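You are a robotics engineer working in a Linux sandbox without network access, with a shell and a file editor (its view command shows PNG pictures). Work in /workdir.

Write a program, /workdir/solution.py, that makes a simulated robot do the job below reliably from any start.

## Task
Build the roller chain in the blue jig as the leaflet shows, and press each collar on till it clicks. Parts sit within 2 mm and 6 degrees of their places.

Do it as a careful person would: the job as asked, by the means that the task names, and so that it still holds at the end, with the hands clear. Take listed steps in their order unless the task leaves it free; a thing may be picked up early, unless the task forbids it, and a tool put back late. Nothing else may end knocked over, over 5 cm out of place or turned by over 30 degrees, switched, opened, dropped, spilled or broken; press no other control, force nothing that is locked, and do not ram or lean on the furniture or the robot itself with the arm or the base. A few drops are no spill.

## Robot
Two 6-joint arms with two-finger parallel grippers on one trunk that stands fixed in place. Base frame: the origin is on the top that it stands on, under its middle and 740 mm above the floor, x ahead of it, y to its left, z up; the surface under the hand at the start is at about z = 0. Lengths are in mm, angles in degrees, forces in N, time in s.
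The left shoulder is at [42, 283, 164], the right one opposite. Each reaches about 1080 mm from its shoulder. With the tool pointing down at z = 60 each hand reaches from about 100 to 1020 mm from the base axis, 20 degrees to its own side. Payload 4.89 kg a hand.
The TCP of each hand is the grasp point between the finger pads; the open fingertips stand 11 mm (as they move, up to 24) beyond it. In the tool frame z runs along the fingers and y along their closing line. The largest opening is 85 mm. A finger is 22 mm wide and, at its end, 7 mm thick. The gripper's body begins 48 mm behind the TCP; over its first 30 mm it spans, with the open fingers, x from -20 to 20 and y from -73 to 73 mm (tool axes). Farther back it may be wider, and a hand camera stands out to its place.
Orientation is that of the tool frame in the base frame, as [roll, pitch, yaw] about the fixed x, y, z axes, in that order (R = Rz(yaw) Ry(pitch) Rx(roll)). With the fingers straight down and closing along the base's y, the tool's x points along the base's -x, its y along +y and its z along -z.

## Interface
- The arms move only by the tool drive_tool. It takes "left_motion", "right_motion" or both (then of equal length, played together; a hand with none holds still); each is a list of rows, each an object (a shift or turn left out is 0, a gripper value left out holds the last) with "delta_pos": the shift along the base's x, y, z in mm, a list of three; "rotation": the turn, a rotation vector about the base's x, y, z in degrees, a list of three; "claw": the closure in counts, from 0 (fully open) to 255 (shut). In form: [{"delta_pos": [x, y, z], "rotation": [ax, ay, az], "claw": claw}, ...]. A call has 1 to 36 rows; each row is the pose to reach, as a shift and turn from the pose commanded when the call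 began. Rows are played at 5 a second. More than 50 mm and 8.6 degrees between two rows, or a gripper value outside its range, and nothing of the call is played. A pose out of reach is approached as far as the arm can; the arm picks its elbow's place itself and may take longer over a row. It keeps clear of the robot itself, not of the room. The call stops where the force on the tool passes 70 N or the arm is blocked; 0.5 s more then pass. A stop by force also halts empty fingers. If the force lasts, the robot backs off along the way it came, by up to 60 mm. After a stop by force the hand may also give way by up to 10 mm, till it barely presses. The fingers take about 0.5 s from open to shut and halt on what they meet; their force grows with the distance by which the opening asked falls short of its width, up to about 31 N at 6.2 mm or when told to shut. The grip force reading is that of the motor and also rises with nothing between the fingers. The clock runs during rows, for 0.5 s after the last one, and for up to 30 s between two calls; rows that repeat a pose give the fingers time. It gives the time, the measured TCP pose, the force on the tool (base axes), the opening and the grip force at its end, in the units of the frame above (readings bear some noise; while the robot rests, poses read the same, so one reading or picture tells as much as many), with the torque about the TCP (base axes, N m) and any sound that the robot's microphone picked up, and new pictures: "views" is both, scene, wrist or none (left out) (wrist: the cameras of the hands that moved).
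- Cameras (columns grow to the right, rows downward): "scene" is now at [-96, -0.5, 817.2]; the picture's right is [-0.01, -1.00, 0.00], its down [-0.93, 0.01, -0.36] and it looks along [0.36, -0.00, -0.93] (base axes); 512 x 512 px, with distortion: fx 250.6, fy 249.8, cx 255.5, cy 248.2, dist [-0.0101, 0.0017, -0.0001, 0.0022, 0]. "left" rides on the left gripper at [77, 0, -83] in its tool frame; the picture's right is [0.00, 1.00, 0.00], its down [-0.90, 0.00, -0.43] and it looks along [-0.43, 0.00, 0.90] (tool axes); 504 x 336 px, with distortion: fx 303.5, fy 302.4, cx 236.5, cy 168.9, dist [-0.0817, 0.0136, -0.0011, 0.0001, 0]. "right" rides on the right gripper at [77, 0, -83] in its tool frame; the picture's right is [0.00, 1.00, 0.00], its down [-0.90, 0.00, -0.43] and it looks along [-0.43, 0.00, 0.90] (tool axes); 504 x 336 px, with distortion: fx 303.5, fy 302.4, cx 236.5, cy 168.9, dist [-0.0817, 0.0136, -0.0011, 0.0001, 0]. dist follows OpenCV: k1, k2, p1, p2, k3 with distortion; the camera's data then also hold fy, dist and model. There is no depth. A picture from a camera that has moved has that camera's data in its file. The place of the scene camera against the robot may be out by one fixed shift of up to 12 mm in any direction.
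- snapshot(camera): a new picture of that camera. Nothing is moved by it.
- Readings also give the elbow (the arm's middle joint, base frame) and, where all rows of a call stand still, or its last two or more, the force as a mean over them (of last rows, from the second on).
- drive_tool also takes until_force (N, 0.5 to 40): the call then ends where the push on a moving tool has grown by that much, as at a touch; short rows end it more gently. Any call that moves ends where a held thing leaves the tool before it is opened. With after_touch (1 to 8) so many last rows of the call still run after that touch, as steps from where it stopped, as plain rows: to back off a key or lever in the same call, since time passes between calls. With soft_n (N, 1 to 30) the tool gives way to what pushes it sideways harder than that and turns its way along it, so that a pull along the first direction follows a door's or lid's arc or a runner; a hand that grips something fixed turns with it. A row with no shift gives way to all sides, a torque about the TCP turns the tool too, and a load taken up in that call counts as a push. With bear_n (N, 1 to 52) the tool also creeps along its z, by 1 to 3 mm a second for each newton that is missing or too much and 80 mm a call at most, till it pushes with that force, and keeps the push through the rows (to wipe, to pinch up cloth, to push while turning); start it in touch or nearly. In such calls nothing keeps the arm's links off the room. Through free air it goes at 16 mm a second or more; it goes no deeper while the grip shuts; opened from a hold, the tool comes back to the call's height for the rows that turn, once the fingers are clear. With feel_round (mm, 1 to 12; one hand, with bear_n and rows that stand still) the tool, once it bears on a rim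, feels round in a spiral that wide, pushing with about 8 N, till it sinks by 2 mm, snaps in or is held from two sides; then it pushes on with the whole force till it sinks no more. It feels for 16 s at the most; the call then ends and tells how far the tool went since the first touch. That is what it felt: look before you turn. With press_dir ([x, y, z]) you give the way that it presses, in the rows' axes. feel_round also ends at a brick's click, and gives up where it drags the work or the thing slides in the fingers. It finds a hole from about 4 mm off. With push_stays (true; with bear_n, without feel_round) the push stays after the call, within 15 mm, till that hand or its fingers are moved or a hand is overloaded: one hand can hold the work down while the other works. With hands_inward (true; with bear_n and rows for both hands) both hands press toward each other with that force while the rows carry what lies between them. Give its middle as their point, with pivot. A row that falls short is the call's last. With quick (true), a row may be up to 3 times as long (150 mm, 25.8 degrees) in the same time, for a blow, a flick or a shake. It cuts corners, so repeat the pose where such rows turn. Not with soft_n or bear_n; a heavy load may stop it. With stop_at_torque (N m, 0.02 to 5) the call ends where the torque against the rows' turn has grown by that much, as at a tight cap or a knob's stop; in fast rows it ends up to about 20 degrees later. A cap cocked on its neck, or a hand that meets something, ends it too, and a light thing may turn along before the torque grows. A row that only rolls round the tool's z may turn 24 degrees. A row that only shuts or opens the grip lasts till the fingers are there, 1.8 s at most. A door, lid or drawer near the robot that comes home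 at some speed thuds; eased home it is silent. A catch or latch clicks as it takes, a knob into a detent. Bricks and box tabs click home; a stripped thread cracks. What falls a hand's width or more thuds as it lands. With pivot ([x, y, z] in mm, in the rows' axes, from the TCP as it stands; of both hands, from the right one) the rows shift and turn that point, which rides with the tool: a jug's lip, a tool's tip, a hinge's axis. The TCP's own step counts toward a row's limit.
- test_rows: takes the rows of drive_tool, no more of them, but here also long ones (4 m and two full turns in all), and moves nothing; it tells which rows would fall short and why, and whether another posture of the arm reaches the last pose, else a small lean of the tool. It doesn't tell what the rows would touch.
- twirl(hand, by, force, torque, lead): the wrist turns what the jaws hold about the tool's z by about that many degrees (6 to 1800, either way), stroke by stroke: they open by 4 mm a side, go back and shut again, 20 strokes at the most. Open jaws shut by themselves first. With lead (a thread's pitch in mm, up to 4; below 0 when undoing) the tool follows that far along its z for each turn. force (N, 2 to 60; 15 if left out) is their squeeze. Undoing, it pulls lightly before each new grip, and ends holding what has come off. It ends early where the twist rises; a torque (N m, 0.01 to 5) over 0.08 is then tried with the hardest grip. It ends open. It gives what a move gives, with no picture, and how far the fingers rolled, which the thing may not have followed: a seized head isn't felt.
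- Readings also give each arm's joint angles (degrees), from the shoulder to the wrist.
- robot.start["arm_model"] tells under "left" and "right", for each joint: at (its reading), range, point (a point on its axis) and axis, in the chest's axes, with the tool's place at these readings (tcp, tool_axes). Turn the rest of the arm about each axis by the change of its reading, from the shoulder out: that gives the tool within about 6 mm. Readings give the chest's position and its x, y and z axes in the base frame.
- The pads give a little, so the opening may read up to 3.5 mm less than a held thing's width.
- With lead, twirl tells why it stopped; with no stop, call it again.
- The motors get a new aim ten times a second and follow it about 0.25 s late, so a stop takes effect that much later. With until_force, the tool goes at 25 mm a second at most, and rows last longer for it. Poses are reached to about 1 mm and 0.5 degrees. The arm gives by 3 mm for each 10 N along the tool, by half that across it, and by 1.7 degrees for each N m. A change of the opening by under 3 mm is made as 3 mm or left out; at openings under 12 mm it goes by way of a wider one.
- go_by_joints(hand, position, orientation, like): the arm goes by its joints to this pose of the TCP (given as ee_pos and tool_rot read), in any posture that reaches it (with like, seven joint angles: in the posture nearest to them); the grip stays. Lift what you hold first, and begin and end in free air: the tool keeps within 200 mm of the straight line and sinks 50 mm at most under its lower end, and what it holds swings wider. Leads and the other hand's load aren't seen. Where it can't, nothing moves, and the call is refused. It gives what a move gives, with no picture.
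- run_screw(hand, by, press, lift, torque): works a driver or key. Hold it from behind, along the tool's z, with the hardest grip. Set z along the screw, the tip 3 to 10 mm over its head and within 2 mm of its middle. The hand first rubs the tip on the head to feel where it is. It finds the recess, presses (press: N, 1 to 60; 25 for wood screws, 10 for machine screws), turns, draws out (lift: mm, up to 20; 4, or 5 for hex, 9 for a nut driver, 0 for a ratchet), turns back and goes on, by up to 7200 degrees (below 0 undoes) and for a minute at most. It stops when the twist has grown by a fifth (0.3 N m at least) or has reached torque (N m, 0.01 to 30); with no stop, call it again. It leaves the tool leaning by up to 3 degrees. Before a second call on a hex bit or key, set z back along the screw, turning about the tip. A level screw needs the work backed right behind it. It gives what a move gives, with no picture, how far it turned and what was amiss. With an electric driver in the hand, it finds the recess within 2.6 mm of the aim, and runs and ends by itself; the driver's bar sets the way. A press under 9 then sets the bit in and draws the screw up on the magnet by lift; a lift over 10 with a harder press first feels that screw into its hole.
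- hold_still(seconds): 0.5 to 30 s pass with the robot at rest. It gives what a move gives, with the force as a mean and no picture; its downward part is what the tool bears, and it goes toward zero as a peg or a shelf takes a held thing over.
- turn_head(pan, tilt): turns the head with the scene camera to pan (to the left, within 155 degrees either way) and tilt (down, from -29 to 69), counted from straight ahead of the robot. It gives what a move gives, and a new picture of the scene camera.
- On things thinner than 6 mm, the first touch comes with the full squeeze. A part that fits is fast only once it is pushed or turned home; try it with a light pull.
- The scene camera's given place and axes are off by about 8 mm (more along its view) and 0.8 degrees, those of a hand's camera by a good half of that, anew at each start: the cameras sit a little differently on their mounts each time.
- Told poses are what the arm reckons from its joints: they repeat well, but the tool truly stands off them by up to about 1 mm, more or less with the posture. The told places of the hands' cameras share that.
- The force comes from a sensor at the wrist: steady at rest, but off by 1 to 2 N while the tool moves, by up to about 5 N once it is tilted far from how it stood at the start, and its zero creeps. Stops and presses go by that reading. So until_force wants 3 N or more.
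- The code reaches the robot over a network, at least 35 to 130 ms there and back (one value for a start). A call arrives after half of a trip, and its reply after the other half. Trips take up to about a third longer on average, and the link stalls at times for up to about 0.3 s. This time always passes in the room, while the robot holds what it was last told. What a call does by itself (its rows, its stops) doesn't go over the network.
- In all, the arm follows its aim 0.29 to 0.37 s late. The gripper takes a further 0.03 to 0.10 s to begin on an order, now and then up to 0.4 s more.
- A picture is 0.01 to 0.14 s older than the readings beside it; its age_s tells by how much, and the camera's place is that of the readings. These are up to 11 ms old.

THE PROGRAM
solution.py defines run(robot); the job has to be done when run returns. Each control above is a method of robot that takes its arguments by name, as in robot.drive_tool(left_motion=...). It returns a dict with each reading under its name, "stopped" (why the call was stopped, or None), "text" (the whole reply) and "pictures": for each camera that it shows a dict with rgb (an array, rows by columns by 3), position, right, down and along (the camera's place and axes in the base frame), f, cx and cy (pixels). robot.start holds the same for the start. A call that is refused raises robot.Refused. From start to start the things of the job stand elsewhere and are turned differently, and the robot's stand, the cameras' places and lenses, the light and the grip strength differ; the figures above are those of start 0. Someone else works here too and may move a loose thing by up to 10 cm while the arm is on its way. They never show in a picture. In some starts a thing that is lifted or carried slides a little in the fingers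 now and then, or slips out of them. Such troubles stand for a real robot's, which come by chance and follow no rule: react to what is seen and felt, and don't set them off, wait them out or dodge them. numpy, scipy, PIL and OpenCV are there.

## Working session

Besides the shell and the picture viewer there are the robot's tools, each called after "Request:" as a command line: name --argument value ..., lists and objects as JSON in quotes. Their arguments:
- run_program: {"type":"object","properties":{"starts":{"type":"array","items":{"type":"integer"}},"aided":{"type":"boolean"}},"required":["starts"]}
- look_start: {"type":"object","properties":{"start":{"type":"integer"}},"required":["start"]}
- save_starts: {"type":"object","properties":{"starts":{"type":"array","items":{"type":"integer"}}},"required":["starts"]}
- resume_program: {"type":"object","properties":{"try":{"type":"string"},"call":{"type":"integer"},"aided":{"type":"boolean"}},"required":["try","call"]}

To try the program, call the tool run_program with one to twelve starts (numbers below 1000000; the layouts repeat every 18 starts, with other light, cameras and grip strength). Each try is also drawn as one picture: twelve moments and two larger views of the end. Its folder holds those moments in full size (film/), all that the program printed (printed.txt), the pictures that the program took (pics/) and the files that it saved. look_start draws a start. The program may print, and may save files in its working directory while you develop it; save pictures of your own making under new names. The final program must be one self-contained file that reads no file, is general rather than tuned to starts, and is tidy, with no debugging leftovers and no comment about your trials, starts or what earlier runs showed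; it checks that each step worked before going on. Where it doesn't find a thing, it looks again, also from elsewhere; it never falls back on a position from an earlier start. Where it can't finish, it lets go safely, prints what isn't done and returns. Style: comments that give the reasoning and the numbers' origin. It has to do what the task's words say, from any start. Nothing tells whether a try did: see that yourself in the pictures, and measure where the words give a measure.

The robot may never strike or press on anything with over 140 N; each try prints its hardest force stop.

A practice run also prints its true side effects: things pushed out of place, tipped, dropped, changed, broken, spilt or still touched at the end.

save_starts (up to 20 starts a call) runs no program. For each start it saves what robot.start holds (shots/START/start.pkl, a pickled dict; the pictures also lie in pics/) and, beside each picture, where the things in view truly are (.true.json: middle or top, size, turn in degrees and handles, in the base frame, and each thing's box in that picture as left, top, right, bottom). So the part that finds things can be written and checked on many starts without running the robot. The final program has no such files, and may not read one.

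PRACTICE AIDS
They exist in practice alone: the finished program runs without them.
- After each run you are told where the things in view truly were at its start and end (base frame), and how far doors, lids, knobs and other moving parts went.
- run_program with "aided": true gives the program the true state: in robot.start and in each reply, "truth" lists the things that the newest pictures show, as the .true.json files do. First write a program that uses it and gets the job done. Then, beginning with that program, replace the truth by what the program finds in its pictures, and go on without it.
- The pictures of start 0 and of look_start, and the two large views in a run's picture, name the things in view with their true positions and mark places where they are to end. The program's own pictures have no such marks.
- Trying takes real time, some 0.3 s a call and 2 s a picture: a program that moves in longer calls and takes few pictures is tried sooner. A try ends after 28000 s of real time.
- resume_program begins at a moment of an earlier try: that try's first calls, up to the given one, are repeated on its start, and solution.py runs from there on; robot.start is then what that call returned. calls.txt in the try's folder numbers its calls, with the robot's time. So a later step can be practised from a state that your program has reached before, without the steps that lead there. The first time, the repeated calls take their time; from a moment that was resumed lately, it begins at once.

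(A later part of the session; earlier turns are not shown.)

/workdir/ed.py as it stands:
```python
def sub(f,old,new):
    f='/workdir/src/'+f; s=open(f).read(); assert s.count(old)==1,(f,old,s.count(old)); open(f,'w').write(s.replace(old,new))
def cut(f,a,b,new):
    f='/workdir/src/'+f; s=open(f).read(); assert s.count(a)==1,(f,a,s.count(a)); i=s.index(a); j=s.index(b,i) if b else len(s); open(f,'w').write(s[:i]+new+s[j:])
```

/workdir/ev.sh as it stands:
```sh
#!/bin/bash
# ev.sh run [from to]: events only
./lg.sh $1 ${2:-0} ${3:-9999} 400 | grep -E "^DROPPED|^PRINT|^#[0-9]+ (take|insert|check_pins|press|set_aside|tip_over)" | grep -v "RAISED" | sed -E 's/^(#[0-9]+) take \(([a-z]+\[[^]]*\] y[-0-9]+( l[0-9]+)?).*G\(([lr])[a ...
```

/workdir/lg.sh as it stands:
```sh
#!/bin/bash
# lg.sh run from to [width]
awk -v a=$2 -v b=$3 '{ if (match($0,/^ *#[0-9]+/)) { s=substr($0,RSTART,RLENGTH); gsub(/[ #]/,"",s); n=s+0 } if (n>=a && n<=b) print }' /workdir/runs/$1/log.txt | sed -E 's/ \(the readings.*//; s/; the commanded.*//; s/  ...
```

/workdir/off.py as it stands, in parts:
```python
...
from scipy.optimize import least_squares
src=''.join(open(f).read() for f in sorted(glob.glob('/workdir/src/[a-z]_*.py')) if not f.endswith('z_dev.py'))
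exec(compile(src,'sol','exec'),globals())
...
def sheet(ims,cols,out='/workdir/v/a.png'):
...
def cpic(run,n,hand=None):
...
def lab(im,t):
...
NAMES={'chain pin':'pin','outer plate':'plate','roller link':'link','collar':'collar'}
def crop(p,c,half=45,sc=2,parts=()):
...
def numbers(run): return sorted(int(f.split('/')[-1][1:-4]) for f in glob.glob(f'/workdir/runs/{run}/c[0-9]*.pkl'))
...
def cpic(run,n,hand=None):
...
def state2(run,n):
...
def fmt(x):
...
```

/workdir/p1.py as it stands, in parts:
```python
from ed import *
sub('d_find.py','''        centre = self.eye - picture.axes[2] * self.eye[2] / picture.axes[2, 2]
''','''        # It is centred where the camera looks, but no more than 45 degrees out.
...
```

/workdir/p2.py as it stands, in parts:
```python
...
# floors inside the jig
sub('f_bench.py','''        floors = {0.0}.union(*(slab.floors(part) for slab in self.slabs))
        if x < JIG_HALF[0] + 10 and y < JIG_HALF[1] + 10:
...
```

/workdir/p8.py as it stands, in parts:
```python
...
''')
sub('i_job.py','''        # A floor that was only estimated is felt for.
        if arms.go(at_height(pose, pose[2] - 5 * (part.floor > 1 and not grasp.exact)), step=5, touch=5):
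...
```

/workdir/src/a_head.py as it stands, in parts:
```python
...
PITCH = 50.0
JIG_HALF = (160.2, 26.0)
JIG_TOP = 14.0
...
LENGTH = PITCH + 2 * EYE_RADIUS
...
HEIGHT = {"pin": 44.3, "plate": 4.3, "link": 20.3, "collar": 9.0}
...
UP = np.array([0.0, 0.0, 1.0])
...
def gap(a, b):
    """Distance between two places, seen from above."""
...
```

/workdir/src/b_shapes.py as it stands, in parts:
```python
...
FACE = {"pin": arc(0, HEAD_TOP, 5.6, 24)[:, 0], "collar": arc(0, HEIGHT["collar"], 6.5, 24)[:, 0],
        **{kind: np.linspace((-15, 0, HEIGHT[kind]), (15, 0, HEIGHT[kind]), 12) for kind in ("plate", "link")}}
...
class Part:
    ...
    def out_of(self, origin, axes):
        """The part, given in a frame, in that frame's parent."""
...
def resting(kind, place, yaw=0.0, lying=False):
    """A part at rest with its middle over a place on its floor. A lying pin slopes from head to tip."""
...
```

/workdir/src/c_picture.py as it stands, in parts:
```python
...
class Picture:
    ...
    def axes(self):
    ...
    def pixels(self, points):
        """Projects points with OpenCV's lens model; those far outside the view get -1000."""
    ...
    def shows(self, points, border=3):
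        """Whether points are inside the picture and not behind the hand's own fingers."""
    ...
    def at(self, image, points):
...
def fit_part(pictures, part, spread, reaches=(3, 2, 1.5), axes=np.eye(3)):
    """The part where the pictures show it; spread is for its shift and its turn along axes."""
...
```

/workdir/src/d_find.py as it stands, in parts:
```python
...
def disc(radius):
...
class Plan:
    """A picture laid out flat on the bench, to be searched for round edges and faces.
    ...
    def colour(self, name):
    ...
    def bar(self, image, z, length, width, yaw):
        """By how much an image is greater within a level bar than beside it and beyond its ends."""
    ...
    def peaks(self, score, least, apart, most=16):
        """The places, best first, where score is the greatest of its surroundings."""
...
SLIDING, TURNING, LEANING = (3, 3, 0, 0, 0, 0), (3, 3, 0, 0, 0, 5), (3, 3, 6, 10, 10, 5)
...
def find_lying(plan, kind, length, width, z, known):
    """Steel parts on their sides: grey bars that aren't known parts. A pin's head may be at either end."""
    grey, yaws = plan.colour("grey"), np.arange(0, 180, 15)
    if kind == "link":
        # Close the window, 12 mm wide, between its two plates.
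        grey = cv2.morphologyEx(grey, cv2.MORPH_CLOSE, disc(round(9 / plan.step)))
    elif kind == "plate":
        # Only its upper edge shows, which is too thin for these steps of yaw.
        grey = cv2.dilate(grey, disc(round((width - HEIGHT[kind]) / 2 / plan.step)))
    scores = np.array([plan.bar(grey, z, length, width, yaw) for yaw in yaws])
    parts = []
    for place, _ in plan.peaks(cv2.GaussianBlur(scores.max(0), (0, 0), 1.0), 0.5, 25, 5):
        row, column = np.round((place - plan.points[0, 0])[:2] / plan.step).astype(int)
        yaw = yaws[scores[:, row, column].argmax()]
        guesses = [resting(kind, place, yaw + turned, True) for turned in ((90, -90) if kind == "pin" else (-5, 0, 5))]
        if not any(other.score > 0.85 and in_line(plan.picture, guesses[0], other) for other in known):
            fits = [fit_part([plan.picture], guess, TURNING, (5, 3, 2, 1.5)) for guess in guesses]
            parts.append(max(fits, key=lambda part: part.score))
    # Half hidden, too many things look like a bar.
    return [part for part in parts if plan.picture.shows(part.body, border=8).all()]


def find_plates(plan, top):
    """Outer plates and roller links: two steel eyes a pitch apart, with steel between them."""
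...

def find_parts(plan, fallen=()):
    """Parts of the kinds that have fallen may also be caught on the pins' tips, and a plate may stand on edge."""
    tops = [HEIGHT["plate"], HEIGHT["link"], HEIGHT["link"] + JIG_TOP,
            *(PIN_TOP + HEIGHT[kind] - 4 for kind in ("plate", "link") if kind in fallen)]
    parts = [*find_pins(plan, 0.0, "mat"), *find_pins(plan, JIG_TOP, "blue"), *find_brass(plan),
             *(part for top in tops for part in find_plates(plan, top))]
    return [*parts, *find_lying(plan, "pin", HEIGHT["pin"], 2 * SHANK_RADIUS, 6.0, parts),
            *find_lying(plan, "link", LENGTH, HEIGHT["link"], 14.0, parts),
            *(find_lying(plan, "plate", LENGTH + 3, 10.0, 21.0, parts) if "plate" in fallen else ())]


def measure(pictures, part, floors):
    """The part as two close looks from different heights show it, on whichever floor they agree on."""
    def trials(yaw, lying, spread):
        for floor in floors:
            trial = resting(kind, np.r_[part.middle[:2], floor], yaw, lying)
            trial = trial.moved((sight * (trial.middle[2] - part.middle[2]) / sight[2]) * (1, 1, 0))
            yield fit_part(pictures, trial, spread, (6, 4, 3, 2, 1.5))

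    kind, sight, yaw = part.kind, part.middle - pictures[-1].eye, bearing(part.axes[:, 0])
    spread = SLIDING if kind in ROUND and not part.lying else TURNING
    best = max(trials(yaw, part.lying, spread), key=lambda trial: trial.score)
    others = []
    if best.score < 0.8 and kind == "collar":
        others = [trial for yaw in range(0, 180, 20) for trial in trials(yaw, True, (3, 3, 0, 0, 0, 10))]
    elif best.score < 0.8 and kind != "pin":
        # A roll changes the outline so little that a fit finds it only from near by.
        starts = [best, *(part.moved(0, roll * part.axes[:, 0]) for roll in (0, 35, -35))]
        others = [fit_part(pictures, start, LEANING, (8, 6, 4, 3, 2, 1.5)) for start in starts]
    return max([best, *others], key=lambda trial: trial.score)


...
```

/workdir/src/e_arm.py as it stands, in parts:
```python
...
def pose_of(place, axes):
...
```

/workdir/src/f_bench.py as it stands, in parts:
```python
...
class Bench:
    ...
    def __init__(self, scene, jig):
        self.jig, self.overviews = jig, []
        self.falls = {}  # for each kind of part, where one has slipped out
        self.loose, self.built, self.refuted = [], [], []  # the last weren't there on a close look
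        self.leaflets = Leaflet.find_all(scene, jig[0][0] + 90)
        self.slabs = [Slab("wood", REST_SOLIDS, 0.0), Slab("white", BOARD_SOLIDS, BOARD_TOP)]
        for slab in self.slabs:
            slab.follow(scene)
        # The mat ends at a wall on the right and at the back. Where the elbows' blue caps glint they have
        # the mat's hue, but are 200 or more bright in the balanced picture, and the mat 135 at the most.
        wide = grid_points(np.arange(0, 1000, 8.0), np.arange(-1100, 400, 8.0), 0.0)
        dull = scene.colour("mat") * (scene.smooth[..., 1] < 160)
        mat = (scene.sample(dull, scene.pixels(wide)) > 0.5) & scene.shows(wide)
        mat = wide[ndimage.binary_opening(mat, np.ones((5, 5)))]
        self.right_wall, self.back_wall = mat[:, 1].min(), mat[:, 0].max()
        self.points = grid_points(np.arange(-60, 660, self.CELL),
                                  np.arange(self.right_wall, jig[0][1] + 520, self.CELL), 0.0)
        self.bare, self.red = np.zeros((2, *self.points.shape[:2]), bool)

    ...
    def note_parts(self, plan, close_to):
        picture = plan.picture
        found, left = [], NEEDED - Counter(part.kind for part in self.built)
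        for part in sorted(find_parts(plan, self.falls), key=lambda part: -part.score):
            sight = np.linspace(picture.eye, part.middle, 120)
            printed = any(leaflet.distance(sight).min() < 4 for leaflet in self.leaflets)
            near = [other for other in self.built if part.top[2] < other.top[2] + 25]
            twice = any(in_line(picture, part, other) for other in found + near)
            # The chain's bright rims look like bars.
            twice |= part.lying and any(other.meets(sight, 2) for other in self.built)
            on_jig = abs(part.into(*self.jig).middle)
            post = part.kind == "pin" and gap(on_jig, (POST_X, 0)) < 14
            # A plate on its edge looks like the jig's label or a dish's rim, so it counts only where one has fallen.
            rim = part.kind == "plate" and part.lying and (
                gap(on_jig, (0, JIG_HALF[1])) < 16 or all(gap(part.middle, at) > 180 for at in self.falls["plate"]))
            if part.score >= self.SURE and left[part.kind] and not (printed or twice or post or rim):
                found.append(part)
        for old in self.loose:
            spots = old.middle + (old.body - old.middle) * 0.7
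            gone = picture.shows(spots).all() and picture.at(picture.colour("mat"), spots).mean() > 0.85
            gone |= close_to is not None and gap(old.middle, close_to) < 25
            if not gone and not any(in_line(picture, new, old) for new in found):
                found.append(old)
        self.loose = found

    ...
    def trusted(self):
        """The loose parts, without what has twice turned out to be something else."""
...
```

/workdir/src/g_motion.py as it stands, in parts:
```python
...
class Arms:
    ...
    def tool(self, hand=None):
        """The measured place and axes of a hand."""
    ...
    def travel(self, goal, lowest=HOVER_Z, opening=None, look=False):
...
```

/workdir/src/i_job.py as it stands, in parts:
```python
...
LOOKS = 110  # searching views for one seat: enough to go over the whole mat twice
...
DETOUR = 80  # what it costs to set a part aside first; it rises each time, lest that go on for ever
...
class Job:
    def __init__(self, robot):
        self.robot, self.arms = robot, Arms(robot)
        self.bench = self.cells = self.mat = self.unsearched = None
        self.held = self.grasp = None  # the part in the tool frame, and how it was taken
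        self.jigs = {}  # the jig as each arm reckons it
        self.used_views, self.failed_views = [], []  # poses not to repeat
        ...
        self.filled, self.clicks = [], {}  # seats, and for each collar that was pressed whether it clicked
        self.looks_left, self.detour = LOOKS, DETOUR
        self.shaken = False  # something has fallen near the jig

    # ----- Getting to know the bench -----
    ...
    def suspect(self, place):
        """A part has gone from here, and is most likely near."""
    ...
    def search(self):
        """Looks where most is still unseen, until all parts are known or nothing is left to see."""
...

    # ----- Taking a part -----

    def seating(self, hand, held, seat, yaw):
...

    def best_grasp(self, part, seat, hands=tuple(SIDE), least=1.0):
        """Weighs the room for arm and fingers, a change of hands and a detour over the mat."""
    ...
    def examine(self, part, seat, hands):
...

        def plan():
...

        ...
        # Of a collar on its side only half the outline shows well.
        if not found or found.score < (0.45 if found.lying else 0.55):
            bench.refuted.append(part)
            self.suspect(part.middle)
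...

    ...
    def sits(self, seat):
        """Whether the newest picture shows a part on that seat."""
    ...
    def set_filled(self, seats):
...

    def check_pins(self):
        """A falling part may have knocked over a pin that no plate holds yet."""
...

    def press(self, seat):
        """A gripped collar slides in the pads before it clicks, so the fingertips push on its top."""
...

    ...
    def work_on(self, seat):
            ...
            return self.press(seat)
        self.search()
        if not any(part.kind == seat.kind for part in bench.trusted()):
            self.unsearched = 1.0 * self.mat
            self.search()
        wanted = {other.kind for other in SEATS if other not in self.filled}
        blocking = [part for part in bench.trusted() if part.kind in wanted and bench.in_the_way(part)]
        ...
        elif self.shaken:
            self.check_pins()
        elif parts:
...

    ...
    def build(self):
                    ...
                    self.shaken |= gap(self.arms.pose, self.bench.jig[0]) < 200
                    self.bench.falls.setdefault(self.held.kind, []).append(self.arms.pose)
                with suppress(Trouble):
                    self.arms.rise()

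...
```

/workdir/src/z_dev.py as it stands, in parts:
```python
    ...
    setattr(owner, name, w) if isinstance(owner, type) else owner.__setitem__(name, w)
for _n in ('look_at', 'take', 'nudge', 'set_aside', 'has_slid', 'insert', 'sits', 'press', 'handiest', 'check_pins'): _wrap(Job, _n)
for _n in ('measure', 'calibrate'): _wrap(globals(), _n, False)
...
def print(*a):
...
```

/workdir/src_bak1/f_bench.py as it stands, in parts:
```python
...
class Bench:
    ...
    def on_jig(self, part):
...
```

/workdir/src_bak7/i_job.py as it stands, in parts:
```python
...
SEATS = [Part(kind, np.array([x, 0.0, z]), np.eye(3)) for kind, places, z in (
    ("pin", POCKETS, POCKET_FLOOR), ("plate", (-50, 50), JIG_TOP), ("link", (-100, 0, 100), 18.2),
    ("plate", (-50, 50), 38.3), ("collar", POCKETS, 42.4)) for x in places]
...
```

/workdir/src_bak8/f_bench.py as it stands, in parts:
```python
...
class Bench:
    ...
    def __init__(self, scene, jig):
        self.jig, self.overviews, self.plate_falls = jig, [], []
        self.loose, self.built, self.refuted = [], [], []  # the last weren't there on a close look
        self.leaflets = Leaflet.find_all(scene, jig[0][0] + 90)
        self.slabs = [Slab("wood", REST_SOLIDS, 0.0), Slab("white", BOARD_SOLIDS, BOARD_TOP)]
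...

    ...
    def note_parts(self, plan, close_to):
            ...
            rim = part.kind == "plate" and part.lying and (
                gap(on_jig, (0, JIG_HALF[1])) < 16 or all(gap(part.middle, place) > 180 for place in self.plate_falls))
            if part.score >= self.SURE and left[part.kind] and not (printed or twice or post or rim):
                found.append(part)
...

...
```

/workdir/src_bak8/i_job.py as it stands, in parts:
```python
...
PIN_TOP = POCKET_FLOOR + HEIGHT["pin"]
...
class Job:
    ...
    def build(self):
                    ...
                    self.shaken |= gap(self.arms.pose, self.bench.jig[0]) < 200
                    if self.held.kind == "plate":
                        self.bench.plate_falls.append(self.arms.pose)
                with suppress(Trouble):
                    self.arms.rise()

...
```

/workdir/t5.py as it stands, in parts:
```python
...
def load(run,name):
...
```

```bash
cd /workdir && ./lg.sh 048_start234 108 135 200 | grep -v "^   #" | head -40; echo; ./lg.sh 048_start235 236 330 200 | grep -v "^   #" | head -40; echo; ./lg.sh 048_start233 66 90 200 | grep -v "^   #" | head -30
```

```text
#111 sits (plate[50, 0, 16.2] y0 s1.00) -> False
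#111 insert (plate[50, 0, 16.2] y0 s1.00) RAISED Slipped("the plate isn't on its seat")
PRINT Trying again, as the plate isn't on its seat.
#114 sits (pin[25, 0, 32.3] y0 s1.00) -> False
#115 sits (pin[75, 0, 32.3] y0 s1.00) -> True
#115 check_pins () -> None
#121 handiest ((pin[298.5, 448, 22.1] y-0 s0.78), pin[25, 0, 32.3] y0 s1.00) -> pin[298.5, 448, 22.1] y-0 s0.78
#125 look_at (pin[298.5, 448, 22.1] y-0 s0.78, G(left [303.5, 448, 55.3, 0, 0] o24.0 c46 E), 190) -> (pic, None)
#125 take (pin[298.5, 448, 22.1] y-0 s0.78, pin[25, 0, 32.3] y0 s1.00) RAISED Trouble("the pin isn't where it was")
PRINT Trying again, as the pin isn't where it was.
#130 handiest ((pin[182.3, -10.7, 5.5] y-146 l95 s0.76), pin[25, 0, 32.3] y0 s1.00) -> pin[182.3, -10.7, 5.5] y-146 l95 s0.76
#131 look_at (pin[182.3, -10.7, 5.5] y-146 l95 s0.76, G(left [175.5, -0.6, 27, 303.6, -35] o19.0 c132 rough), 190) -> (pic, None)
#131 take (pin[182.3, -10.7, 5.5] y-146 l95 s0.76, pin[25, 0, 32.3] y0 s1.00) RAISED Trouble("the pin isn't where it was")
PRINT Trying again, as the pin isn't where it was.
#133 handiest ((pin[59.1, -231.7, 5.5] y37 l95 s0.83), pin[25, 0, 32.3] y0 s1.00) -> pin[59.1, -231.7, 5.5] y37 l95 s0.83
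#134 look_at (pin[59.1, -231.7, 5.5] y37 l95 s0.83, G(left [59.1, -231.7, 22.4, 217, 0] o55.3 c230 rough), 190) -> (pic, None)
#134 take (pin[59.1, -231.7, 5.5] y37 l95 s0.83, pin[25, 0, 32.3] y0 s1.00) RAISED Trouble("the pin isn't where it was")
PRINT Trying again, as the pin isn't where it was.

#236 take (link[476.6, 191.9, 10.1] y-29 s0.99, link[100, 0, 28.4] y0 s1.00) -> link[-0.3, 0, 22.7] y-0 l175 s0.97 G(left [474.8, 192.7, 32.1, 330.6, -5] o31 c88 E)
#237 insert (link[100, 0, 28.4] y0 s1.00) RAISED Slipped('the part slipped out of the fingers')
PRINT Trying again, as the part slipped out of the fingers.
#239 handiest ((link[274.2, -103.7, 56.4] y-93 l9 s0.84), None) -> link[274.2, -103.7, 56.4] y-93 l9 s0.84
#241 look_at (link[274.2, -103.7, 56.4] y-93 l9 s0.84, G(left [273.5, -103.7, 67.3, -3.3, -3.8] o85 c28 rough), 190) -> (pic, None)
#241 take (link[274.2, -103.7, 56.4] y-93 l9 s0.84, None) RAISED Trouble("the link isn't where it was")
PRINT Trying again, as the link isn't where it was.
#242 check_pins () -> None
#242 handiest ((link[400.8, 135.1, 11.9] y134 l90 s0.90), link[100, 0, 28.4] y0 s1.00) -> link[400.8, 135.1, 11.9] y134 l90 s0.90
#243 look_at (link[400.8, 135.1, 11.9] y134 l90 s0.90, G(left [399.3, 133.7, 19, 44.1, -35] o85 c132 rough), 190) -> (pic, None)
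#243 take (link[400.8, 135.1, 11.9] y134 l90 s0.90, link[100, 0, 28.4] y0 s1.00) RAISED Trouble("the link isn't where it was")
PRINT Trying again, as the link isn't where it was.
#248 handiest ((link[396.1, 127.9, 21.2] y-65 l17 s0.75), link[100, 0, 28.4] y0 s1.00) -> link[396.1, 127.9, 21.2] y-65 l17 s0.75
#249 look_at (link[396.1, 127.9, 21.2] y-65 l17 s0.75, G(left [395.7, 128.8, 39.5, 115.5, 2.9] o31 c82 rough), 190) -> (pic, None)
#249 take (link[396.1, 127.9, 21.2] y-65 l17 s0.75, link[100, 0, 28.4] y0 s1.00) RAISED Trouble("the link isn't where it was")
PRINT Trying again, as the link isn't where it was.
#254 handiest ((link[241.5, -65.2, 55.4] y83 l6 s0.88), None) -> link[241.5, -65.2, 55.4] y83 l6 s0.88
#255 look_at (link[241.5, -65.2, 55.4] y83 l6 s0.88, G(left [239.4, -65, 66.4, 353.4, -10.4] o85 c35 rough), 190) -> (pic, None)
#255 take (link[241.5, -65.2, 55.4] y83 l6 s0.88, None) RAISED Trouble("the link isn't where it was")
PRINT Trying again, as the link isn't where it was.
#296 handiest ((link[401.3, 134.4, 11.9] y134 l90 s0.90), link[100, 0, 28.4] y0 s1.00) -> link[401.3, 134.4, 11.9] y134 l90 s0.90
#297 look_at (link[401.3, 134.4, 11.9] y134 l90 s0.90, G(left [394, 127.3, 18.6, 224.1, 50] o85 c136 rough), 190) -> (pic, None)
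#297 take (link[401.3, 134.4, 11.9] y134 l90 s0.90, link[100, 0, 28.4] y0 s1.00) RAISED Trouble("the link isn't where it was")
PRINT Trying again, as the link isn't where it was.

#66 handiest ((pin[264.6, -98.5, 5.5] y179 l95 s0.88), None) -> pin[264.6, -98.5, 5.5] y179 l95 s0.88
#67 look_at (pin[264.6, -98.5, 5.5] y179 l95 s0.88, G(left [264.7, -86.3, 27, 269.4, -35] o19.0 c50 rough), 190) -> (pic, None)
#67 take (pin[264.6, -98.5, 5.5] y179 l95 s0.88, None) RAISED Trouble("the pin isn't where it was")
PRINT Trying again, as the pin isn't where it was.
#87 sits (pin[-75, 0, 32.3] y0 s1.00) -> True
#87 check_pins () -> None
#87 handiest ((pin[422.3, 179.1, 22.1] y0 s1.00, pin[161.9, -62.7, 22.2] y0 s1.00, pin[264.6, -93.4, 5.5] y177 l95 s0.76), pin[-25, 0, 32.3] y0 s1.00) -> pin[161.9, -62.7, 22.2] y0 s1.00
#88 look_at (pin[161.9, -62.7, 22.2] y0 s1.00, G(left [161.9, -62.7, 48.3, 270, 0] o24.0 c0 E), 190) -> (pic, pin[161.9, -62.8, 22.1] y0 s1.00)
#89 look_at (pin[161.9, -62.8, 22.1] y0 s1.00, G(left [161.9, -62.8, 48.3, 270, 0] o24.0 c0 E), 90.00) -> (pic, pin[161.9, -63.1, 22.2] y-0 s1.00)
#89 measure  -> pin[161.9, -63, 22.2] y-0 s1.00
```

```bash
cd /workdir && python3 - <<'E'
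from off import *
ims=[]
def add(run,ns,c):
    for n in ns:
        if n in numbers(run):
            p,L=cpic(run,n)
            if p.shows(np.array([c],float))[0]:
                T=[(t['centre'],t['yaw'],t['tilt']) for t in L['truth'] if t['name'] in NAMES and gap(t['centre'],c)<6]
                print(run,n,p.tool[0].round(),T)
                ims.append(lab(crop(p,c,60,2),n))
add('048_start234',[111,114,115,116,117,118,119,120,121,130],(302,-15,14))
add('048_start235',[238,239,243,249,297],(401,134,17))
add('048_start233',[58,59,60,61,62,63,64,65,66,67,87],(265,-85,18))
sheet(ims,6)
E
```

```text
048_start234 111 [265.   9.  89.] [([302.0, -15.0, 14.0], 79.0, 110)]
048_start234 114 [265. -16.  90.] [([302.0, -15.0, 14.0], 79.0, 110)]
048_start234 115 [264.  35.  90.] [([302.0, -15.0, 14.0], 79.0, 110)]
048_start234 116 [260.  37. 220.] [([302.0, -15.0, 14.0], 79.0, 110)]
048_start234 117 [190.  37. 220.] [([302.0, -15.0, 14.0], 79.0, 110)]
048_start234 118 [261.  37. 220.] [([302.0, -15.0, 14.0], 79.0, 110)]
048_start234 120 [ 259. -284.  219.] [([302.0, -15.0, 14.0], 79.0, 110)]
048_start234 130 [ 120. -284.  220.] [([302.0, -15.0, 14.0], 79.0, 110)]
048_start235 239 [330. 108. 220.] [([401.0, 134.0, 17.0], -46.0, 90)]
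048_start235 243 [400. 135. 190.] [([401.0, 134.0, 17.0], -46.0, 90)]
048_start235 249 [396. 128. 190.] [([401.0, 134.0, 17.0], -46.0, 90)]
048_start235 297 [402. 134. 191.] [([401.0, 134.0, 17.0], -46.0, 90)]
048_start233 62 [260. -85. 190.] [([265.0, -85.0, 18.0], 175.0, 90)]
048_start233 64 [260. -84. 220.] [([265.0, -85.0, 18.0], 175.0, 90)]
048_start233 66 [260.  44. 219.] [([265.0, -85.0, 18.0], 175.0, 90)]
048_start233 67 [ 265. -144.  190.] [([265.0, -85.0, 18.0], 175.0, 90)]
048_start233 87 [ 264. -115.   90.] [([265.0, -85.0, 18.0], 175.0, 90)]
```

View /workdir/v/a.png

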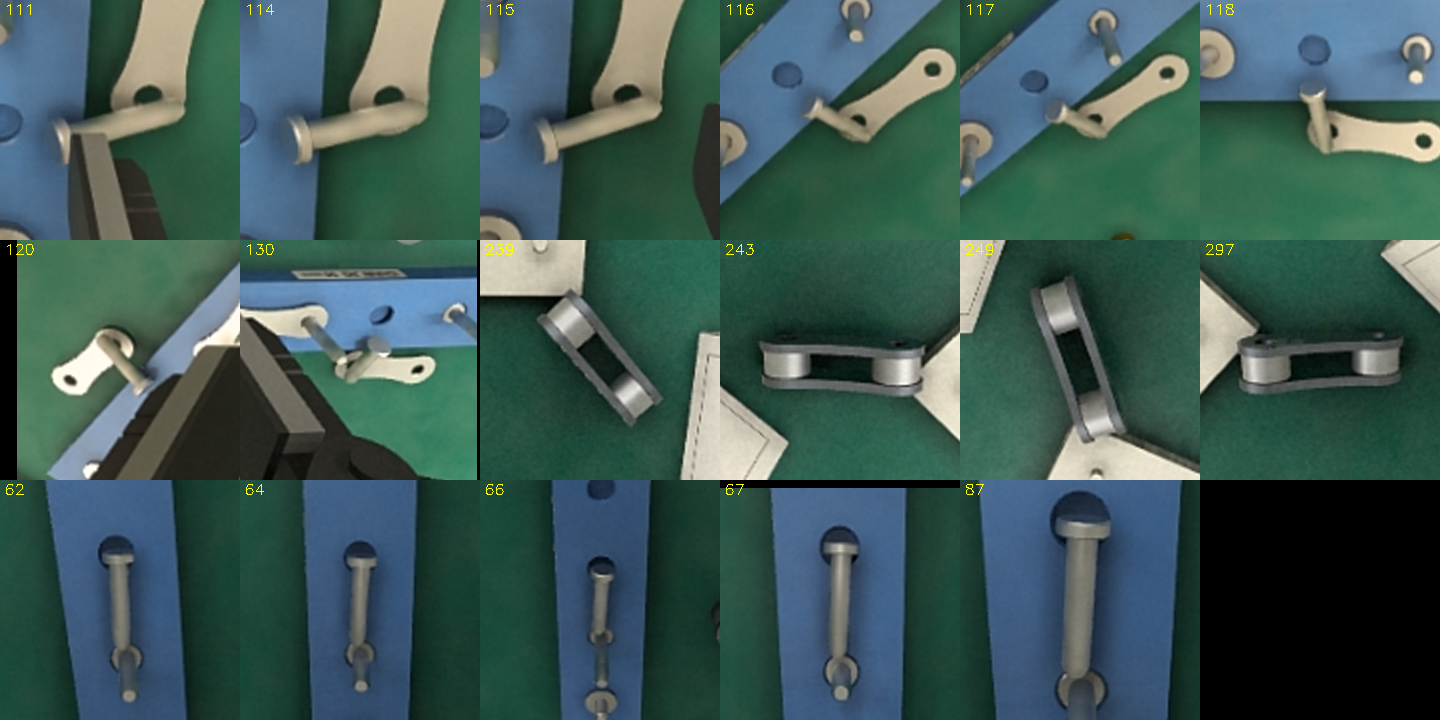

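```bash
cd /workdir && cat > t72.py <<'E'
from off import *
def dbg(run,ns,c,kind):
    length,width,z={'pin':(HEIGHT['pin'],8,6.),'link':(LENGTH,HEIGHT['link'],14.)}[kind]
    for n in ns:
        p,L=cpic(run,n); plan=Plan(p)
        grey,yaws=plan.colour('grey'),np.arange(0,180,15)
        if kind=='link': grey=cv2.morphologyEx(grey,cv2.MORPH_CLOSE,disc(round(9/plan.step)))
        scores=np.array([plan.bar(grey,z,length,width,y) for y in yaws])
        out=[]
        for place,s in plan.peaks(cv2.GaussianBlur(scores.max(0),(0,0),1.0),0.1,25,25):
            if np.linalg.norm(p.pixels(place+z*UP)-p.pixels(np.array(c,float)))<25:
                row,column=np.round((place-plan.points[0,0])[:2]/plan.step).astype(int); yaw=yaws[scores[:,row,column].argmax()]
                G=[resting(kind,place,yaw+t,True) for t in ((90,-90) if kind=='pin' else (-5,0,5))]
                F=max([fit_part([p],g,TURNING,(5,3,2,1.5)) for g in G],key=lambda q:q.score)
                F2=max([fit_part([p],g,(3,3,10,15,15,5),(6,5,3,2,1.5)) for g in G+[F]],key=lambda q:q.score)
                out.append(f'bar{s:.2f} {fmt(F)} | {fmt(F2)}')
        print(run,n,p.tool[0].round(),out)
dbg('048_start234',[111,114,115,116,117,118,120],(302,-15,14),'pin')
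dbg('048_start235',[239,243,249,297],(401,134,17),'link')
dbg('048_start233',[62,64,66,67,87],(265,-85,18),'pin')
E
python3 t72.py
```

```text
048_start234 111 [265.   9.  89.] ['bar0.44 pin[301.7, -22.7, 5.5] y103 l95 s0.52 | pin[301.2, -19.4, 9.8] y105 l95 s0.62']
048_start234 114 [265. -16.  90.] ['bar0.82 pin[301.9, -21.4, 5.5] y103 l95 s0.45 | pin[299.3, -16.1, 15.2] y100 l100 s0.52']
048_start234 115 [264.  35.  90.] ['bar0.77 pin[305.3, -23.4, 5.5] y109 l95 s0.58 | pin[306.2, -29.5, -1.1] y111 l92 s0.69']
048_start234 116 [260.  37. 220.] ['bar0.66 pin[302.9, -18.8, 5.5] y100 l95 s0.50 | pin[303.9, -20.4, 1.8] y98 l95 s0.50']
048_start234 117 [190.  37. 220.] ['bar0.52 pin[303.3, -20.7, 5.5] y105 l95 s0.44 | pin[303.4, -19.4, 5.7] y96 l99 s0.52']
048_start234 118 [261.  37. 220.] ['bar0.53 pin[302.4, -17.2, 5.5] y95 l95 s0.38 | pin[301.6, -16.7, 8.1] y92 l99 s0.42']
048_start234 120 [ 259. -284.  219.] ['bar0.22 pin[297.7, -4.7, 5.5] y36 l95 s0.43 | pin[296.7, -5.1, 5.7] y41 l99 s0.53']
048_start235 239 [330. 108. 220.] ['bar0.57 link[400.8, 135.1, 11.9] y134 l90 s0.90 | link[400.9, 134.5, 18.6] y135 l90 s0.99']
048_start235 243 [400. 135. 190.] ['bar0.43 link[401.8, 135.9, 11.9] y131 l90 s0.98 | link[401.6, 134.4, 15.9] y135 l89 s0.99']
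048_start235 249 [396. 128. 190.] ['bar0.39 link[401.3, 135.2, 11.9] y133 l90 s0.95 | link[401.0, 135.1, 15.3] y134 l89 s0.98']
048_start235 297 [402. 134. 191.] ['bar0.56 link[396.1, 131.6, 11.9] y145 l90 s0.49 | link[399.3, 133.6, 8.2] y140 l80 s0.76']
048_start233 62 [260. -85. 190.] ['bar0.70 pin[263.9, -89.4, 5.5] y176 l95 s0.65 | pin[264.1, -87.0, 11.9] y-3 l90 s0.74']
048_start233 64 [260. -84. 220.] ['bar0.68 pin[264.3, -88.6, 5.5] y176 l95 s0.66 | pin[264.3, -87.8, 9.3] y176 l102 s0.68']
048_start233 66 [260.  44. 219.] ['bar0.73 pin[264.6, -98.5, 5.5] y179 l95 s0.88 | pin[264.2, -102.4, 2.5] y-9 l65 s0.93']
048_start233 67 [ 265. -144.  190.] ['bar0.74 pin[264.4, -84.5, 5.5] y177 l95 s0.65 | pin[264.4, -84.6, 14.3] y177 l94 s0.67']
048_start233 87 [ 264. -115.   90.] ['bar0.74 pin[264.7, -82.9, 5.5] y-4 l95 s0.51 | pin[264.5, -87.2, 7.5] y176 l77 s0.62']
```

```bash
cd /workdir && python3 - <<'E'
from ed import *
sub('d_find.py','''    """Parts of the kinds that have fallen may also be caught on the pins' tips, and a plate may stand on edge."""
    tops = [HEIGHT["plate"], HEIGHT["link"], HEIGHT["link"] + JIG_TOP,
            *(PIN_TOP + HEIGHT[kind] - 4 for kind in ("plate", "link") if kind in fallen)]
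''','''    """Once a plate has fallen, it may also stand on its edge or be caught on the pins' tips."""
    tops = [HEIGHT["plate"], HEIGHT["link"], HEIGHT["link"] + JIG_TOP, *[PIN_TOP] * plate_fell]
''')
sub('d_find.py','def find_parts(plan, fallen=()):','def find_parts(plan, plate_fell):')
sub('d_find.py','''if "plate" in fallen else ())]''','''if plate_fell else ())]''')
sub('f_bench.py','''        self.jig, self.overviews = jig, []
        self.falls = {}  # for each kind of part, where one has slipped out
''','''        self.jig, self.overviews, self.plate_falls = jig, [], []
        self.lost = None  # the kind of part that has been sought all over the mat in vain
''')
sub('f_bench.py','''find_parts(plan, self.falls)''','''find_parts(plan, bool(self.plate_falls))''')
sub('f_bench.py','''all(gap(part.middle, at) > 180 for at in self.falls["plate"]))
''','''all(gap(part.middle, place) > 180 for place in self.plate_falls))
''')
sub('i_job.py','''                    self.bench.falls.setdefault(self.held.kind, []).append(self.arms.pose)
''','''                    if self.held.kind == "plate":
                        self.bench.plate_falls.append(self.arms.pose)
''')
sub('d_find.py','''    for place, _ in plan.peaks(cv2.GaussianBlur(scores.max(0), (0, 0), 1.0), 0.5, 25, 5):
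''','''    # A link's outline is telling enough for weaker bars to be tried too.
    for place, _ in plan.peaks(cv2.GaussianBlur(scores.max(0), (0, 0), 1.0), 0.35 if kind == "link" else 0.5, 25, 5):
''')
sub('f_bench.py','''            if part.score >= self.SURE and left[part.kind] and not (printed or twice or post or rim):
''','''            # Lying on the jig, against it or across another part, only half of a part's outline shows.
            half_seen = part.kind == self.lost and part.lying and (on_jig[:2] < np.add(JIG_HALF, 60)).all()
            sure = part.score >= (0.45 if half_seen else self.SURE)
            if sure and left[part.kind] and not (printed or twice or post or rim):
''')
sub('i_job.py','''        self.search()
        if not any(part.kind == seat.kind for part in bench.trusted()):
            self.unsearched = 1.0 * self.mat
            self.search()
''','''        self.seek(seat.kind)
''')
sub('i_job.py','''    # ----- Taking a part -----
''','''    def seek(self, kind):
        """Looks for a kind of part where nothing was seen yet, then everywhere, then less strictly by the jig."""
        def missing():
            return all(part.kind != kind for part in self.bench.trusted())

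        self.search()
        if missing():
            self.unsearched = 1.0 * self.mat
            self.search()
        if missing():
            self.bench.lost, self.looks_left, self.used_views = kind, 12, []
            self.suspect(self.bench.jig[0])
            self.search()

    # ----- Taking a part -----
''')
sub('i_job.py','''        self.looks_left, self.detour = LOOKS, DETOUR

    def over''','''        self.looks_left, self.detour, self.bench.lost = LOOKS, DETOUR, None

    def over''')
E
cat > t73.py <<'E'
from off import *
def two(run,a,b,part,floors):
    P=[cpic(run,n)[0] for n in (a,b)]
    m=measure(P,part,floors); out=[fmt(m)]
    if m.lying:
        for sp in (LEANING,(3,3,10,20,20,5)):
            F=max([fit_part(P,s,sp,(8,6,4,3,2,1.5)) for s in (m,part)],key=lambda q:q.score); out.append(fmt(F))
    print(run,a,b,*out)
pin=resting('pin',np.array([302.9,-18.8,0]),100,True)
for a,b in ((116,114),(118,115),(117,111),(118,114)): two('048_start234',a,b,pin,{0.,14.})
pin=resting('pin',np.array([264.3,-88.6,0]),176,True)
for a,b in ((62,87),(67,87),(64,87)): two('048_start233',a,b,pin,{14.,54.5})
link=resting('link',np.array([401.8,135.9,0]),131,True)
for a,b in ((239,243),(239,249),(243,249)): two('048_start235',a,b,link,{0.,12.})
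E
python3 t73.py
```

```text
048_start234 116 114 pin[302.3, -21.2, 5.5] y104 l95 s0.40 pin[302.4, -20.2, 6.6] y112 l76 s0.46 pin[302.3, -20.3, 6.9] y113 l76 s0.46
048_start234 118 115 pin[303.9, -20.0, 5.5] y103 l95 s0.26 pin[301.5, -16.6, 13.8] y95 l108 s0.45 pin[301.4, -16.5, 13.9] y95 l108 s0.46
048_start234 117 111 pin[304.1, -20.8, 5.5] y107 l95 s0.35 pin[302.1, -17.9, 11.4] y96 l107 s0.52 pin[302.1, -17.9, 11.3] y97 l107 s0.53
048_start234 118 114 pin[297.4, -14.1, 19.5] y104 l95 s0.25 pin[299.5, -16.4, 14.7] y98 l102 s0.39 pin[299.6, -16.4, 14.6] y97 l101 s0.39
048_start233 62 87 pin[264.3, -86.0, 19.5] y176 l95 s0.65 pin[264.5, -85.4, 21.4] y180 l104 s0.71 pin[264.2, -82.9, 34.3] y177 l89 s0.64
048_start233 67 87 pin[264.4, -85.9, 19.5] y177 l95 s0.59 pin[264.3, -84.4, 26.9] y175 l93 s0.67 pin[264.3, -84.4, 27.0] y175 l93 s0.67
048_start233 64 87 pin[264.4, -85.8, 19.5] y176 l95 s0.67 pin[264.2, -84.4, 26.8] y173 l99 s0.69 pin[264.2, -83.6, 31.2] y173 l97 s0.64
048_start235 239 243 link[401.5, 134.1, 16.6] y134 l90 s0.98 link[401.3, 134.2, 16.6] y134 l90 s0.98 link[401.3, 134.2, 16.6] y134 l90 s0.98
048_start235 239 249 link[401.2, 135.0, 11.9] y133 l90 s0.89 link[401.3, 134.1, 17.6] y134 l90 s0.90 link[401.3, 134.1, 17.6] y134 l90 s0.89
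048_start235 243 249 link[401.5, 135.4, 11.9] y133 l90 s0.93 link[401.2, 134.4, 16.4] y134 l90 s0.97 link[401.2, 134.4, 16.5] y134 l90 s0.97
```

```bash
cd /workdir && python3 - <<'E'
from ed import *
sub('d_find.py','''    elif best.score < 0.8 and kind != "pin":
''','''    elif best.score < (0.8 if kind != "pin" else 0.55 * part.lying):
''')
sub('f_bench.py','(0.45 if half_seen else self.SURE)','(0.4 if half_seen else self.SURE)')
sub('i_job.py','''        if not found or found.score < (0.45 if found.lying else 0.55):
''','''        if not found or found.score < (0.55 if not found.lying else 0.35 if bench.lost else 0.45):
''')
E
ls runs/048_start234/s*.gz runs/048_start235/s*.gz | tr '\n' ' '
cat > t74.py <<'E'
from off import *
def go(run,sn,ns,kind):
    j=state2(run,sn); B=j.bench; B.lost=kind; B.plate_falls=getattr(B,'falls',{}).get('plate',[]); B.loose=[q for q in B.loose if q.kind!=kind]; B.overviews=[]
    for n in ns:
        if n not in numbers(run): continue
        p,L=cpic(run,n); B.loose=[q for q in B.loose if q.kind!=kind]
        B.note_parts(Plan(p),None)
        print(n,p.tool[0].round(),[fmt(q) for q in B.loose if q.kind==kind],flush=True)
    return j
if sys.argv[1]=='a':
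    j=go('048_start234',134,[114,115,116,117,118,119,120,126,127,128,129,130,131,136,137,138,139,140,141,142],'pin')
    P=[cpic('048_start234',n)[0] for n in (117,111)]
    m=measure(P,resting('pin',np.array([302.9,-18.8,0]),100,True),{0.,14.}); print(fmt(m)); j.bench.loose.append(m)
    print(fmt(j.best_grasp(m,SEATS[2])))
else: go('048_start235',243,[239,241,243,244,245,246,247,248,249,250,251,252,253,254,255,297],'link')
E
python3 t74.py a > o1.txt 2>&1 & python3 t74.py b > o2.txt 2>&1; wait; cat o1.txt o2.txt | cut -c1-250
```

```text
runs/048_start234/s082.pkl.gz runs/048_start234/s111.pkl.gz runs/048_start234/s125.pkl.gz runs/048_start234/s131.pkl.gz runs/048_start234/s134.pkl.gz runs/048_start235/s095.pkl.gz runs/048_start235/s158.pkl.gz runs/048_start235/s167.pkl.gz runs/048_start235/s169.pkl.gz runs/048_start235/s178.pkl.gz runs/048_start235/s205.pkl.gz runs/048_start235/s211.pkl.gz runs/048_start235/s229.pkl.gz runs/048_start235/s237.pkl.gz runs/048_start235/s241.pkl.gz runs/048_start235/s243.pkl.gz runs/048_start235/s249.pkl.gz runs/048_start235/s255.pkl.gz runs/048_start235/s297.pkl.gz runs/048_start235/s349.pkl.gz runs/048_start235/s393.pkl.gz runs/048_start235/s395.pkl.gz runs/048_start235/s397.pkl.gz 114 [265. -16.  90.] ['pin[301.9, -21.4, 5.5] y103 l95 s0.45']
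115 [264.  35.  90.] ['pin[305.3, -23.4, 5.5] y109 l95 s0.58']
116 [260.  37. 220.] ['pin[302.9, -18.8, 5.5] y100 l95 s0.50']
117 [190.  37. 220.] ['pin[273.6, -188.0, 5.5] y-13 l95 s0.54', 'pin[303.3, -20.7, 5.5] y105 l95 s0.44']
118 [261.  37. 220.] []
120 [ 259. -284.  219.] []
127 [260. 356. 220.] []
128 [260. 356. 219.] []
129 [ 120. -284.  220.] []
130 [ 120. -284.  220.] ['pin[182.3, -10.7, 5.5] y-146 l95 s0.76', 'pin[240.7, -50.6, 5.5] y-4 l95 s0.68']
131 [182. -11. 190.] []
136 [ 120. -220.  220.] []
137 [260. -28. 220.] ['pin[301.6, -15.5, 5.5] y91 l95 s0.67']
138 [ 120. -283.  219.] []
139 [260. 100. 220.] ['pin[301.1, -20.4, 5.5] y96 l95 s0.68']
140 [400. 356. 220.] ['pin[251.6, 53.2, 5.5] y-31 l95 s0.48']
141 [ 190. -348.  220.] []
142 [ 260. -156.  220.] []
pin[302.1, -17.9, 11.4] y96 l107 s0.52
None
239 [330. 108. 220.] ['link[400.8, 135.1, 11.9] y134 l90 s0.90']
241 [ 274. -104.  189.] []
243 [400. 135. 190.] ['link[401.8, 135.9, 11.9] y131 l90 s0.98']
245 [260. -20. 220.] []
246 [399. 172. 219.] ['link[402.2, 134.4, 11.9] y133 l90 s0.95']
247 [ 190. -148.  220.] ['link[185.7, -76.9, 11.9] y120 l90 s0.49']
248 [ 260. -148.  220.] ['link[396.1, 127.9, 21.2] y-65 l17 s0.75']
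249 [396. 128. 190.] ['link[401.3, 135.2, 11.9] y133 l90 s0.95']
251 [400. 108. 220.] []
252 [330. 172. 220.] []
253 [400.  44. 220.] []
254 [ 120. -276.  220.] ['link[182.2, -79.3, 11.9] y129 l90 s0.49']
255 [241. -65. 190.] []
297 [402. 134. 191.] []
```

```bash
cd /workdir && cat > t75.py <<'E'
from off import *
import random
random.seed(int(sys.argv[1]))
runs=[os.path.basename(r) for r in sorted(glob.glob('/workdir/runs/04[0-8]*')) if os.path.exists(r+'/cal.pkl')]
items=[(r,n) for r in runs for n in numbers(r) if n>18]
random.shuffle(items); cnt=0; t0=time.time()
for run,n in items:
    if time.time()-t0>110: break
    p,L=cpic(run,n)
    if p.tool is None or 'truth' not in L or L[[h for h in L['pictures']][0]+'_grip_force']>5: continue
    cnt+=1
    plan=Plan(p); known=[q for top in (4.3,20.3,34.3) for q in find_plates(plan,top)]
    for q in find_lying(plan,'link',LENGTH,HEIGHT['link'],14.,known):
        if q.score>=0.7:
            print(run,n,p.tool[0].round(),fmt(q),[(t['name'],t['centre'],t['tilt']) for t in L['truth'] if 'centre' in t and gap(t['centre'],q.middle)<30][:2],flush=True)
print(cnt)
E
python3 t75.py 1 > o1.txt & python3 t75.py 2 > o2.txt; wait; cat o1.txt o2.txt | cut -c1-220
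```

```text
048_start235 231 [330. 109. 220.] link[264.7, -165.7, 11.9] y89 l90 s0.71 [('roller link', [266.0, -140.0, 27.0], 175)]
92
048_start235 246 [399. 172. 219.] link[402.2, 134.4, 11.9] y133 l90 s0.95 [('roller link', [401.0, 134.0, 17.0], 90)]
93
```

```bash
cd /workdir && python3 - <<'E'
from ed import *
cut('i_job.py','    def check_pins(self):','    def press(self, seat):','''    def check_seats(self):
        """A falling part may have knocked out a pin, or a plate with its pins, unless a link ties them down."""
        for seat in sorted(self.filled, key=lambda seat: -seat.origin[2]):
            above = [other for other in self.filled if other.origin[2] > seat.origin[2]]
            if seat.origin[2] <= JIG_TOP and all(gap(other.origin, seat.origin) > PITCH for other in above):
                self.arms.travel(self.over(seat), opening=85, look=True)
                if not self.sits(seat):
                    self.set_filled([other for other in self.filled if other is not seat])
                    self.suspect(self.arms.pose)
        self.shaken = False

''')
sub('i_job.py','self.check_pins()','self.check_seats()')
sub('z_dev.py',"'check_pins'","'check_seats'")
E
sed -i 's/check_pins/check_seats|check_pins/' ev.sh
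cat > t76.py <<'E'
from off import *
# sits() for first-layer plates from other yaws and offsets
import random
out=[]
for r in sorted(glob.glob('/workdir/runs/04[0-8]*')):
    run=os.path.basename(r)
    if not os.path.exists(r+'/cal.pkl'): continue
    cal=pickle.load(open(r+'/cal.pkl','rb'))
    log=open(r+'/log.txt').read().split('\n')
    ns=[int(l.split()[0][1:]) for l in log if ' sits (pin' in l or ' look_at ' in l and l.split('->')[0].rstrip().endswith('90.00)')]
    for n in ns:
        if n not in numbers(run) or n<80: continue
        p,L=cpic(run,n); hand=list(L['pictures'])[0]
        if 'truth' not in L: continue
        for t in L['truth']:
            if t['name']=='outer plate' and abs(t['centre'][2]-16)<1.1 and abs(t['centre'][0]-cal['jigs'][hand][0][0])<3 and gap(t['centre'],p.tool[0])<90:
                if any(u['name']=='roller link' and gap(u['centre'],t['centre'])<55 and u['centre'][2]>20 for u in L['truth']): continue
                seat=min(SEATS[4:6],key=lambda s:gap(s.out_of(*cal['jigs'][hand]).middle,t['centre'])); target=seat.out_of(*cal['jigs'][hand])
                f=fit_part([p],target,(1.5,1.5,0,0,0,2),(4,3,2,1.5)); c=p.at(p.colour('grey'),f.origin+FACE['plate']@f.axes.T).mean()
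                print(run,n,(p.tool[0]-target.origin).round(),round(pose_of(*p.tool)[3]),'score %.2f col %.2f gap %.1f shown %.2f'%(f.score,c,gap(f.origin,target.origin),p.shows(target.body).mean()))
E
timeout 200 python3 t76.py | head -50
```

```text
040_start131 159 [ 41. -22.  76.] -86 score 0.89 col 1.00 gap 0.6 shown 1.00
040_start134 91 [ 0. 75. 76.] -90 score 0.88 col 1.00 gap 0.4 shown 1.00
040_start134 102 [-1. 75. 77.] -90 score 0.90 col 1.00 gap 0.4 shown 1.00
040_start134 125 [-78. -10.  76.] -112 score 0.87 col 1.00 gap 0.3 shown 1.00
040_start137 194 [-0. 75. 76.] -15 score 0.87 col 1.00 gap 0.4 shown 1.00
040_start137 205 [ 1. 75. 76.] -90 score 0.89 col 0.94 gap 0.6 shown 1.00
041_start144 92 [-83. -13.  76.] -47 score 0.92 col 1.00 gap 0.7 shown 0.50
041_start148 108 [-45. -23.  77.] 76 score 0.80 col 1.00 gap 1.0 shown 0.54
041_start148 116 [-0. 75. 76.] -163 score 0.83 col 1.00 gap 0.3 shown 0.98
041_start150 120 [-1. 74. 76.] -45 score 0.86 col 1.00 gap 0.7 shown 0.82
041_start151 101 [ 0. 75. 76.] -90 score 0.89 col 0.97 gap 0.6 shown 1.00
041_start152 96 [-79. -10.  76.] -112 score 0.88 col 1.00 gap 0.4 shown 1.00
041_start158 110 [-17. -56.  76.] 85 score 0.77 col 1.00 gap 0.3 shown 0.86
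041_start158 118 [ 0. 74. 76.] -6 score 0.86 col 1.00 gap 0.6 shown 1.00
044_start154 120 [63. 28. 76.] -101 score 0.88 col 1.00 gap 0.1 shown 0.50
044_start156 109 [-0. 75. 76.] -270 score 0.86 col 1.00 gap 0.4 shown 0.54
044_start167 155 [-0. 75. 76.] -15 score 0.84 col 1.00 gap 0.7 shown 1.00
044_start167 188 [75. 26. 76.] -83 score 0.84 col 1.00 gap 0.2 shown 1.00
044_start172 158 [-0. 75. 76.] 14 score 0.88 col 1.00 gap 0.8 shown 1.00
044_start172 172 [63. 28. 76.] -102 score 0.86 col 1.00 gap 1.4 shown 0.50
044_start173 135 [ 0. 75. 76.] -90 score 0.91 col 0.87 gap 0.3 shown 1.00
048_start230 119 [ 1. 75. 76.] 29 score 0.85 col 1.00 gap 0.1 shown 1.00
048_start230 143 [ 0. 75. 76.] -11 score 0.87 col 1.00 gap 0.1 shown 1.00
048_start232 173 [-88. -15.  75.] -63 score 0.90 col 1.00 gap 0.3 shown 0.94
048_start233 436 [-0. 75. 76.] -90 score 0.90 col 1.00 gap 0.6 shown 1.00
048_start234 114 [ 0. 75. 76.] -90 score 0.91 col 1.00 gap 0.5 shown 1.00
048_start235 174 [ 34. -82.  76.] -94 score 0.85 col 1.00 gap 0.3 shown 0.50
```

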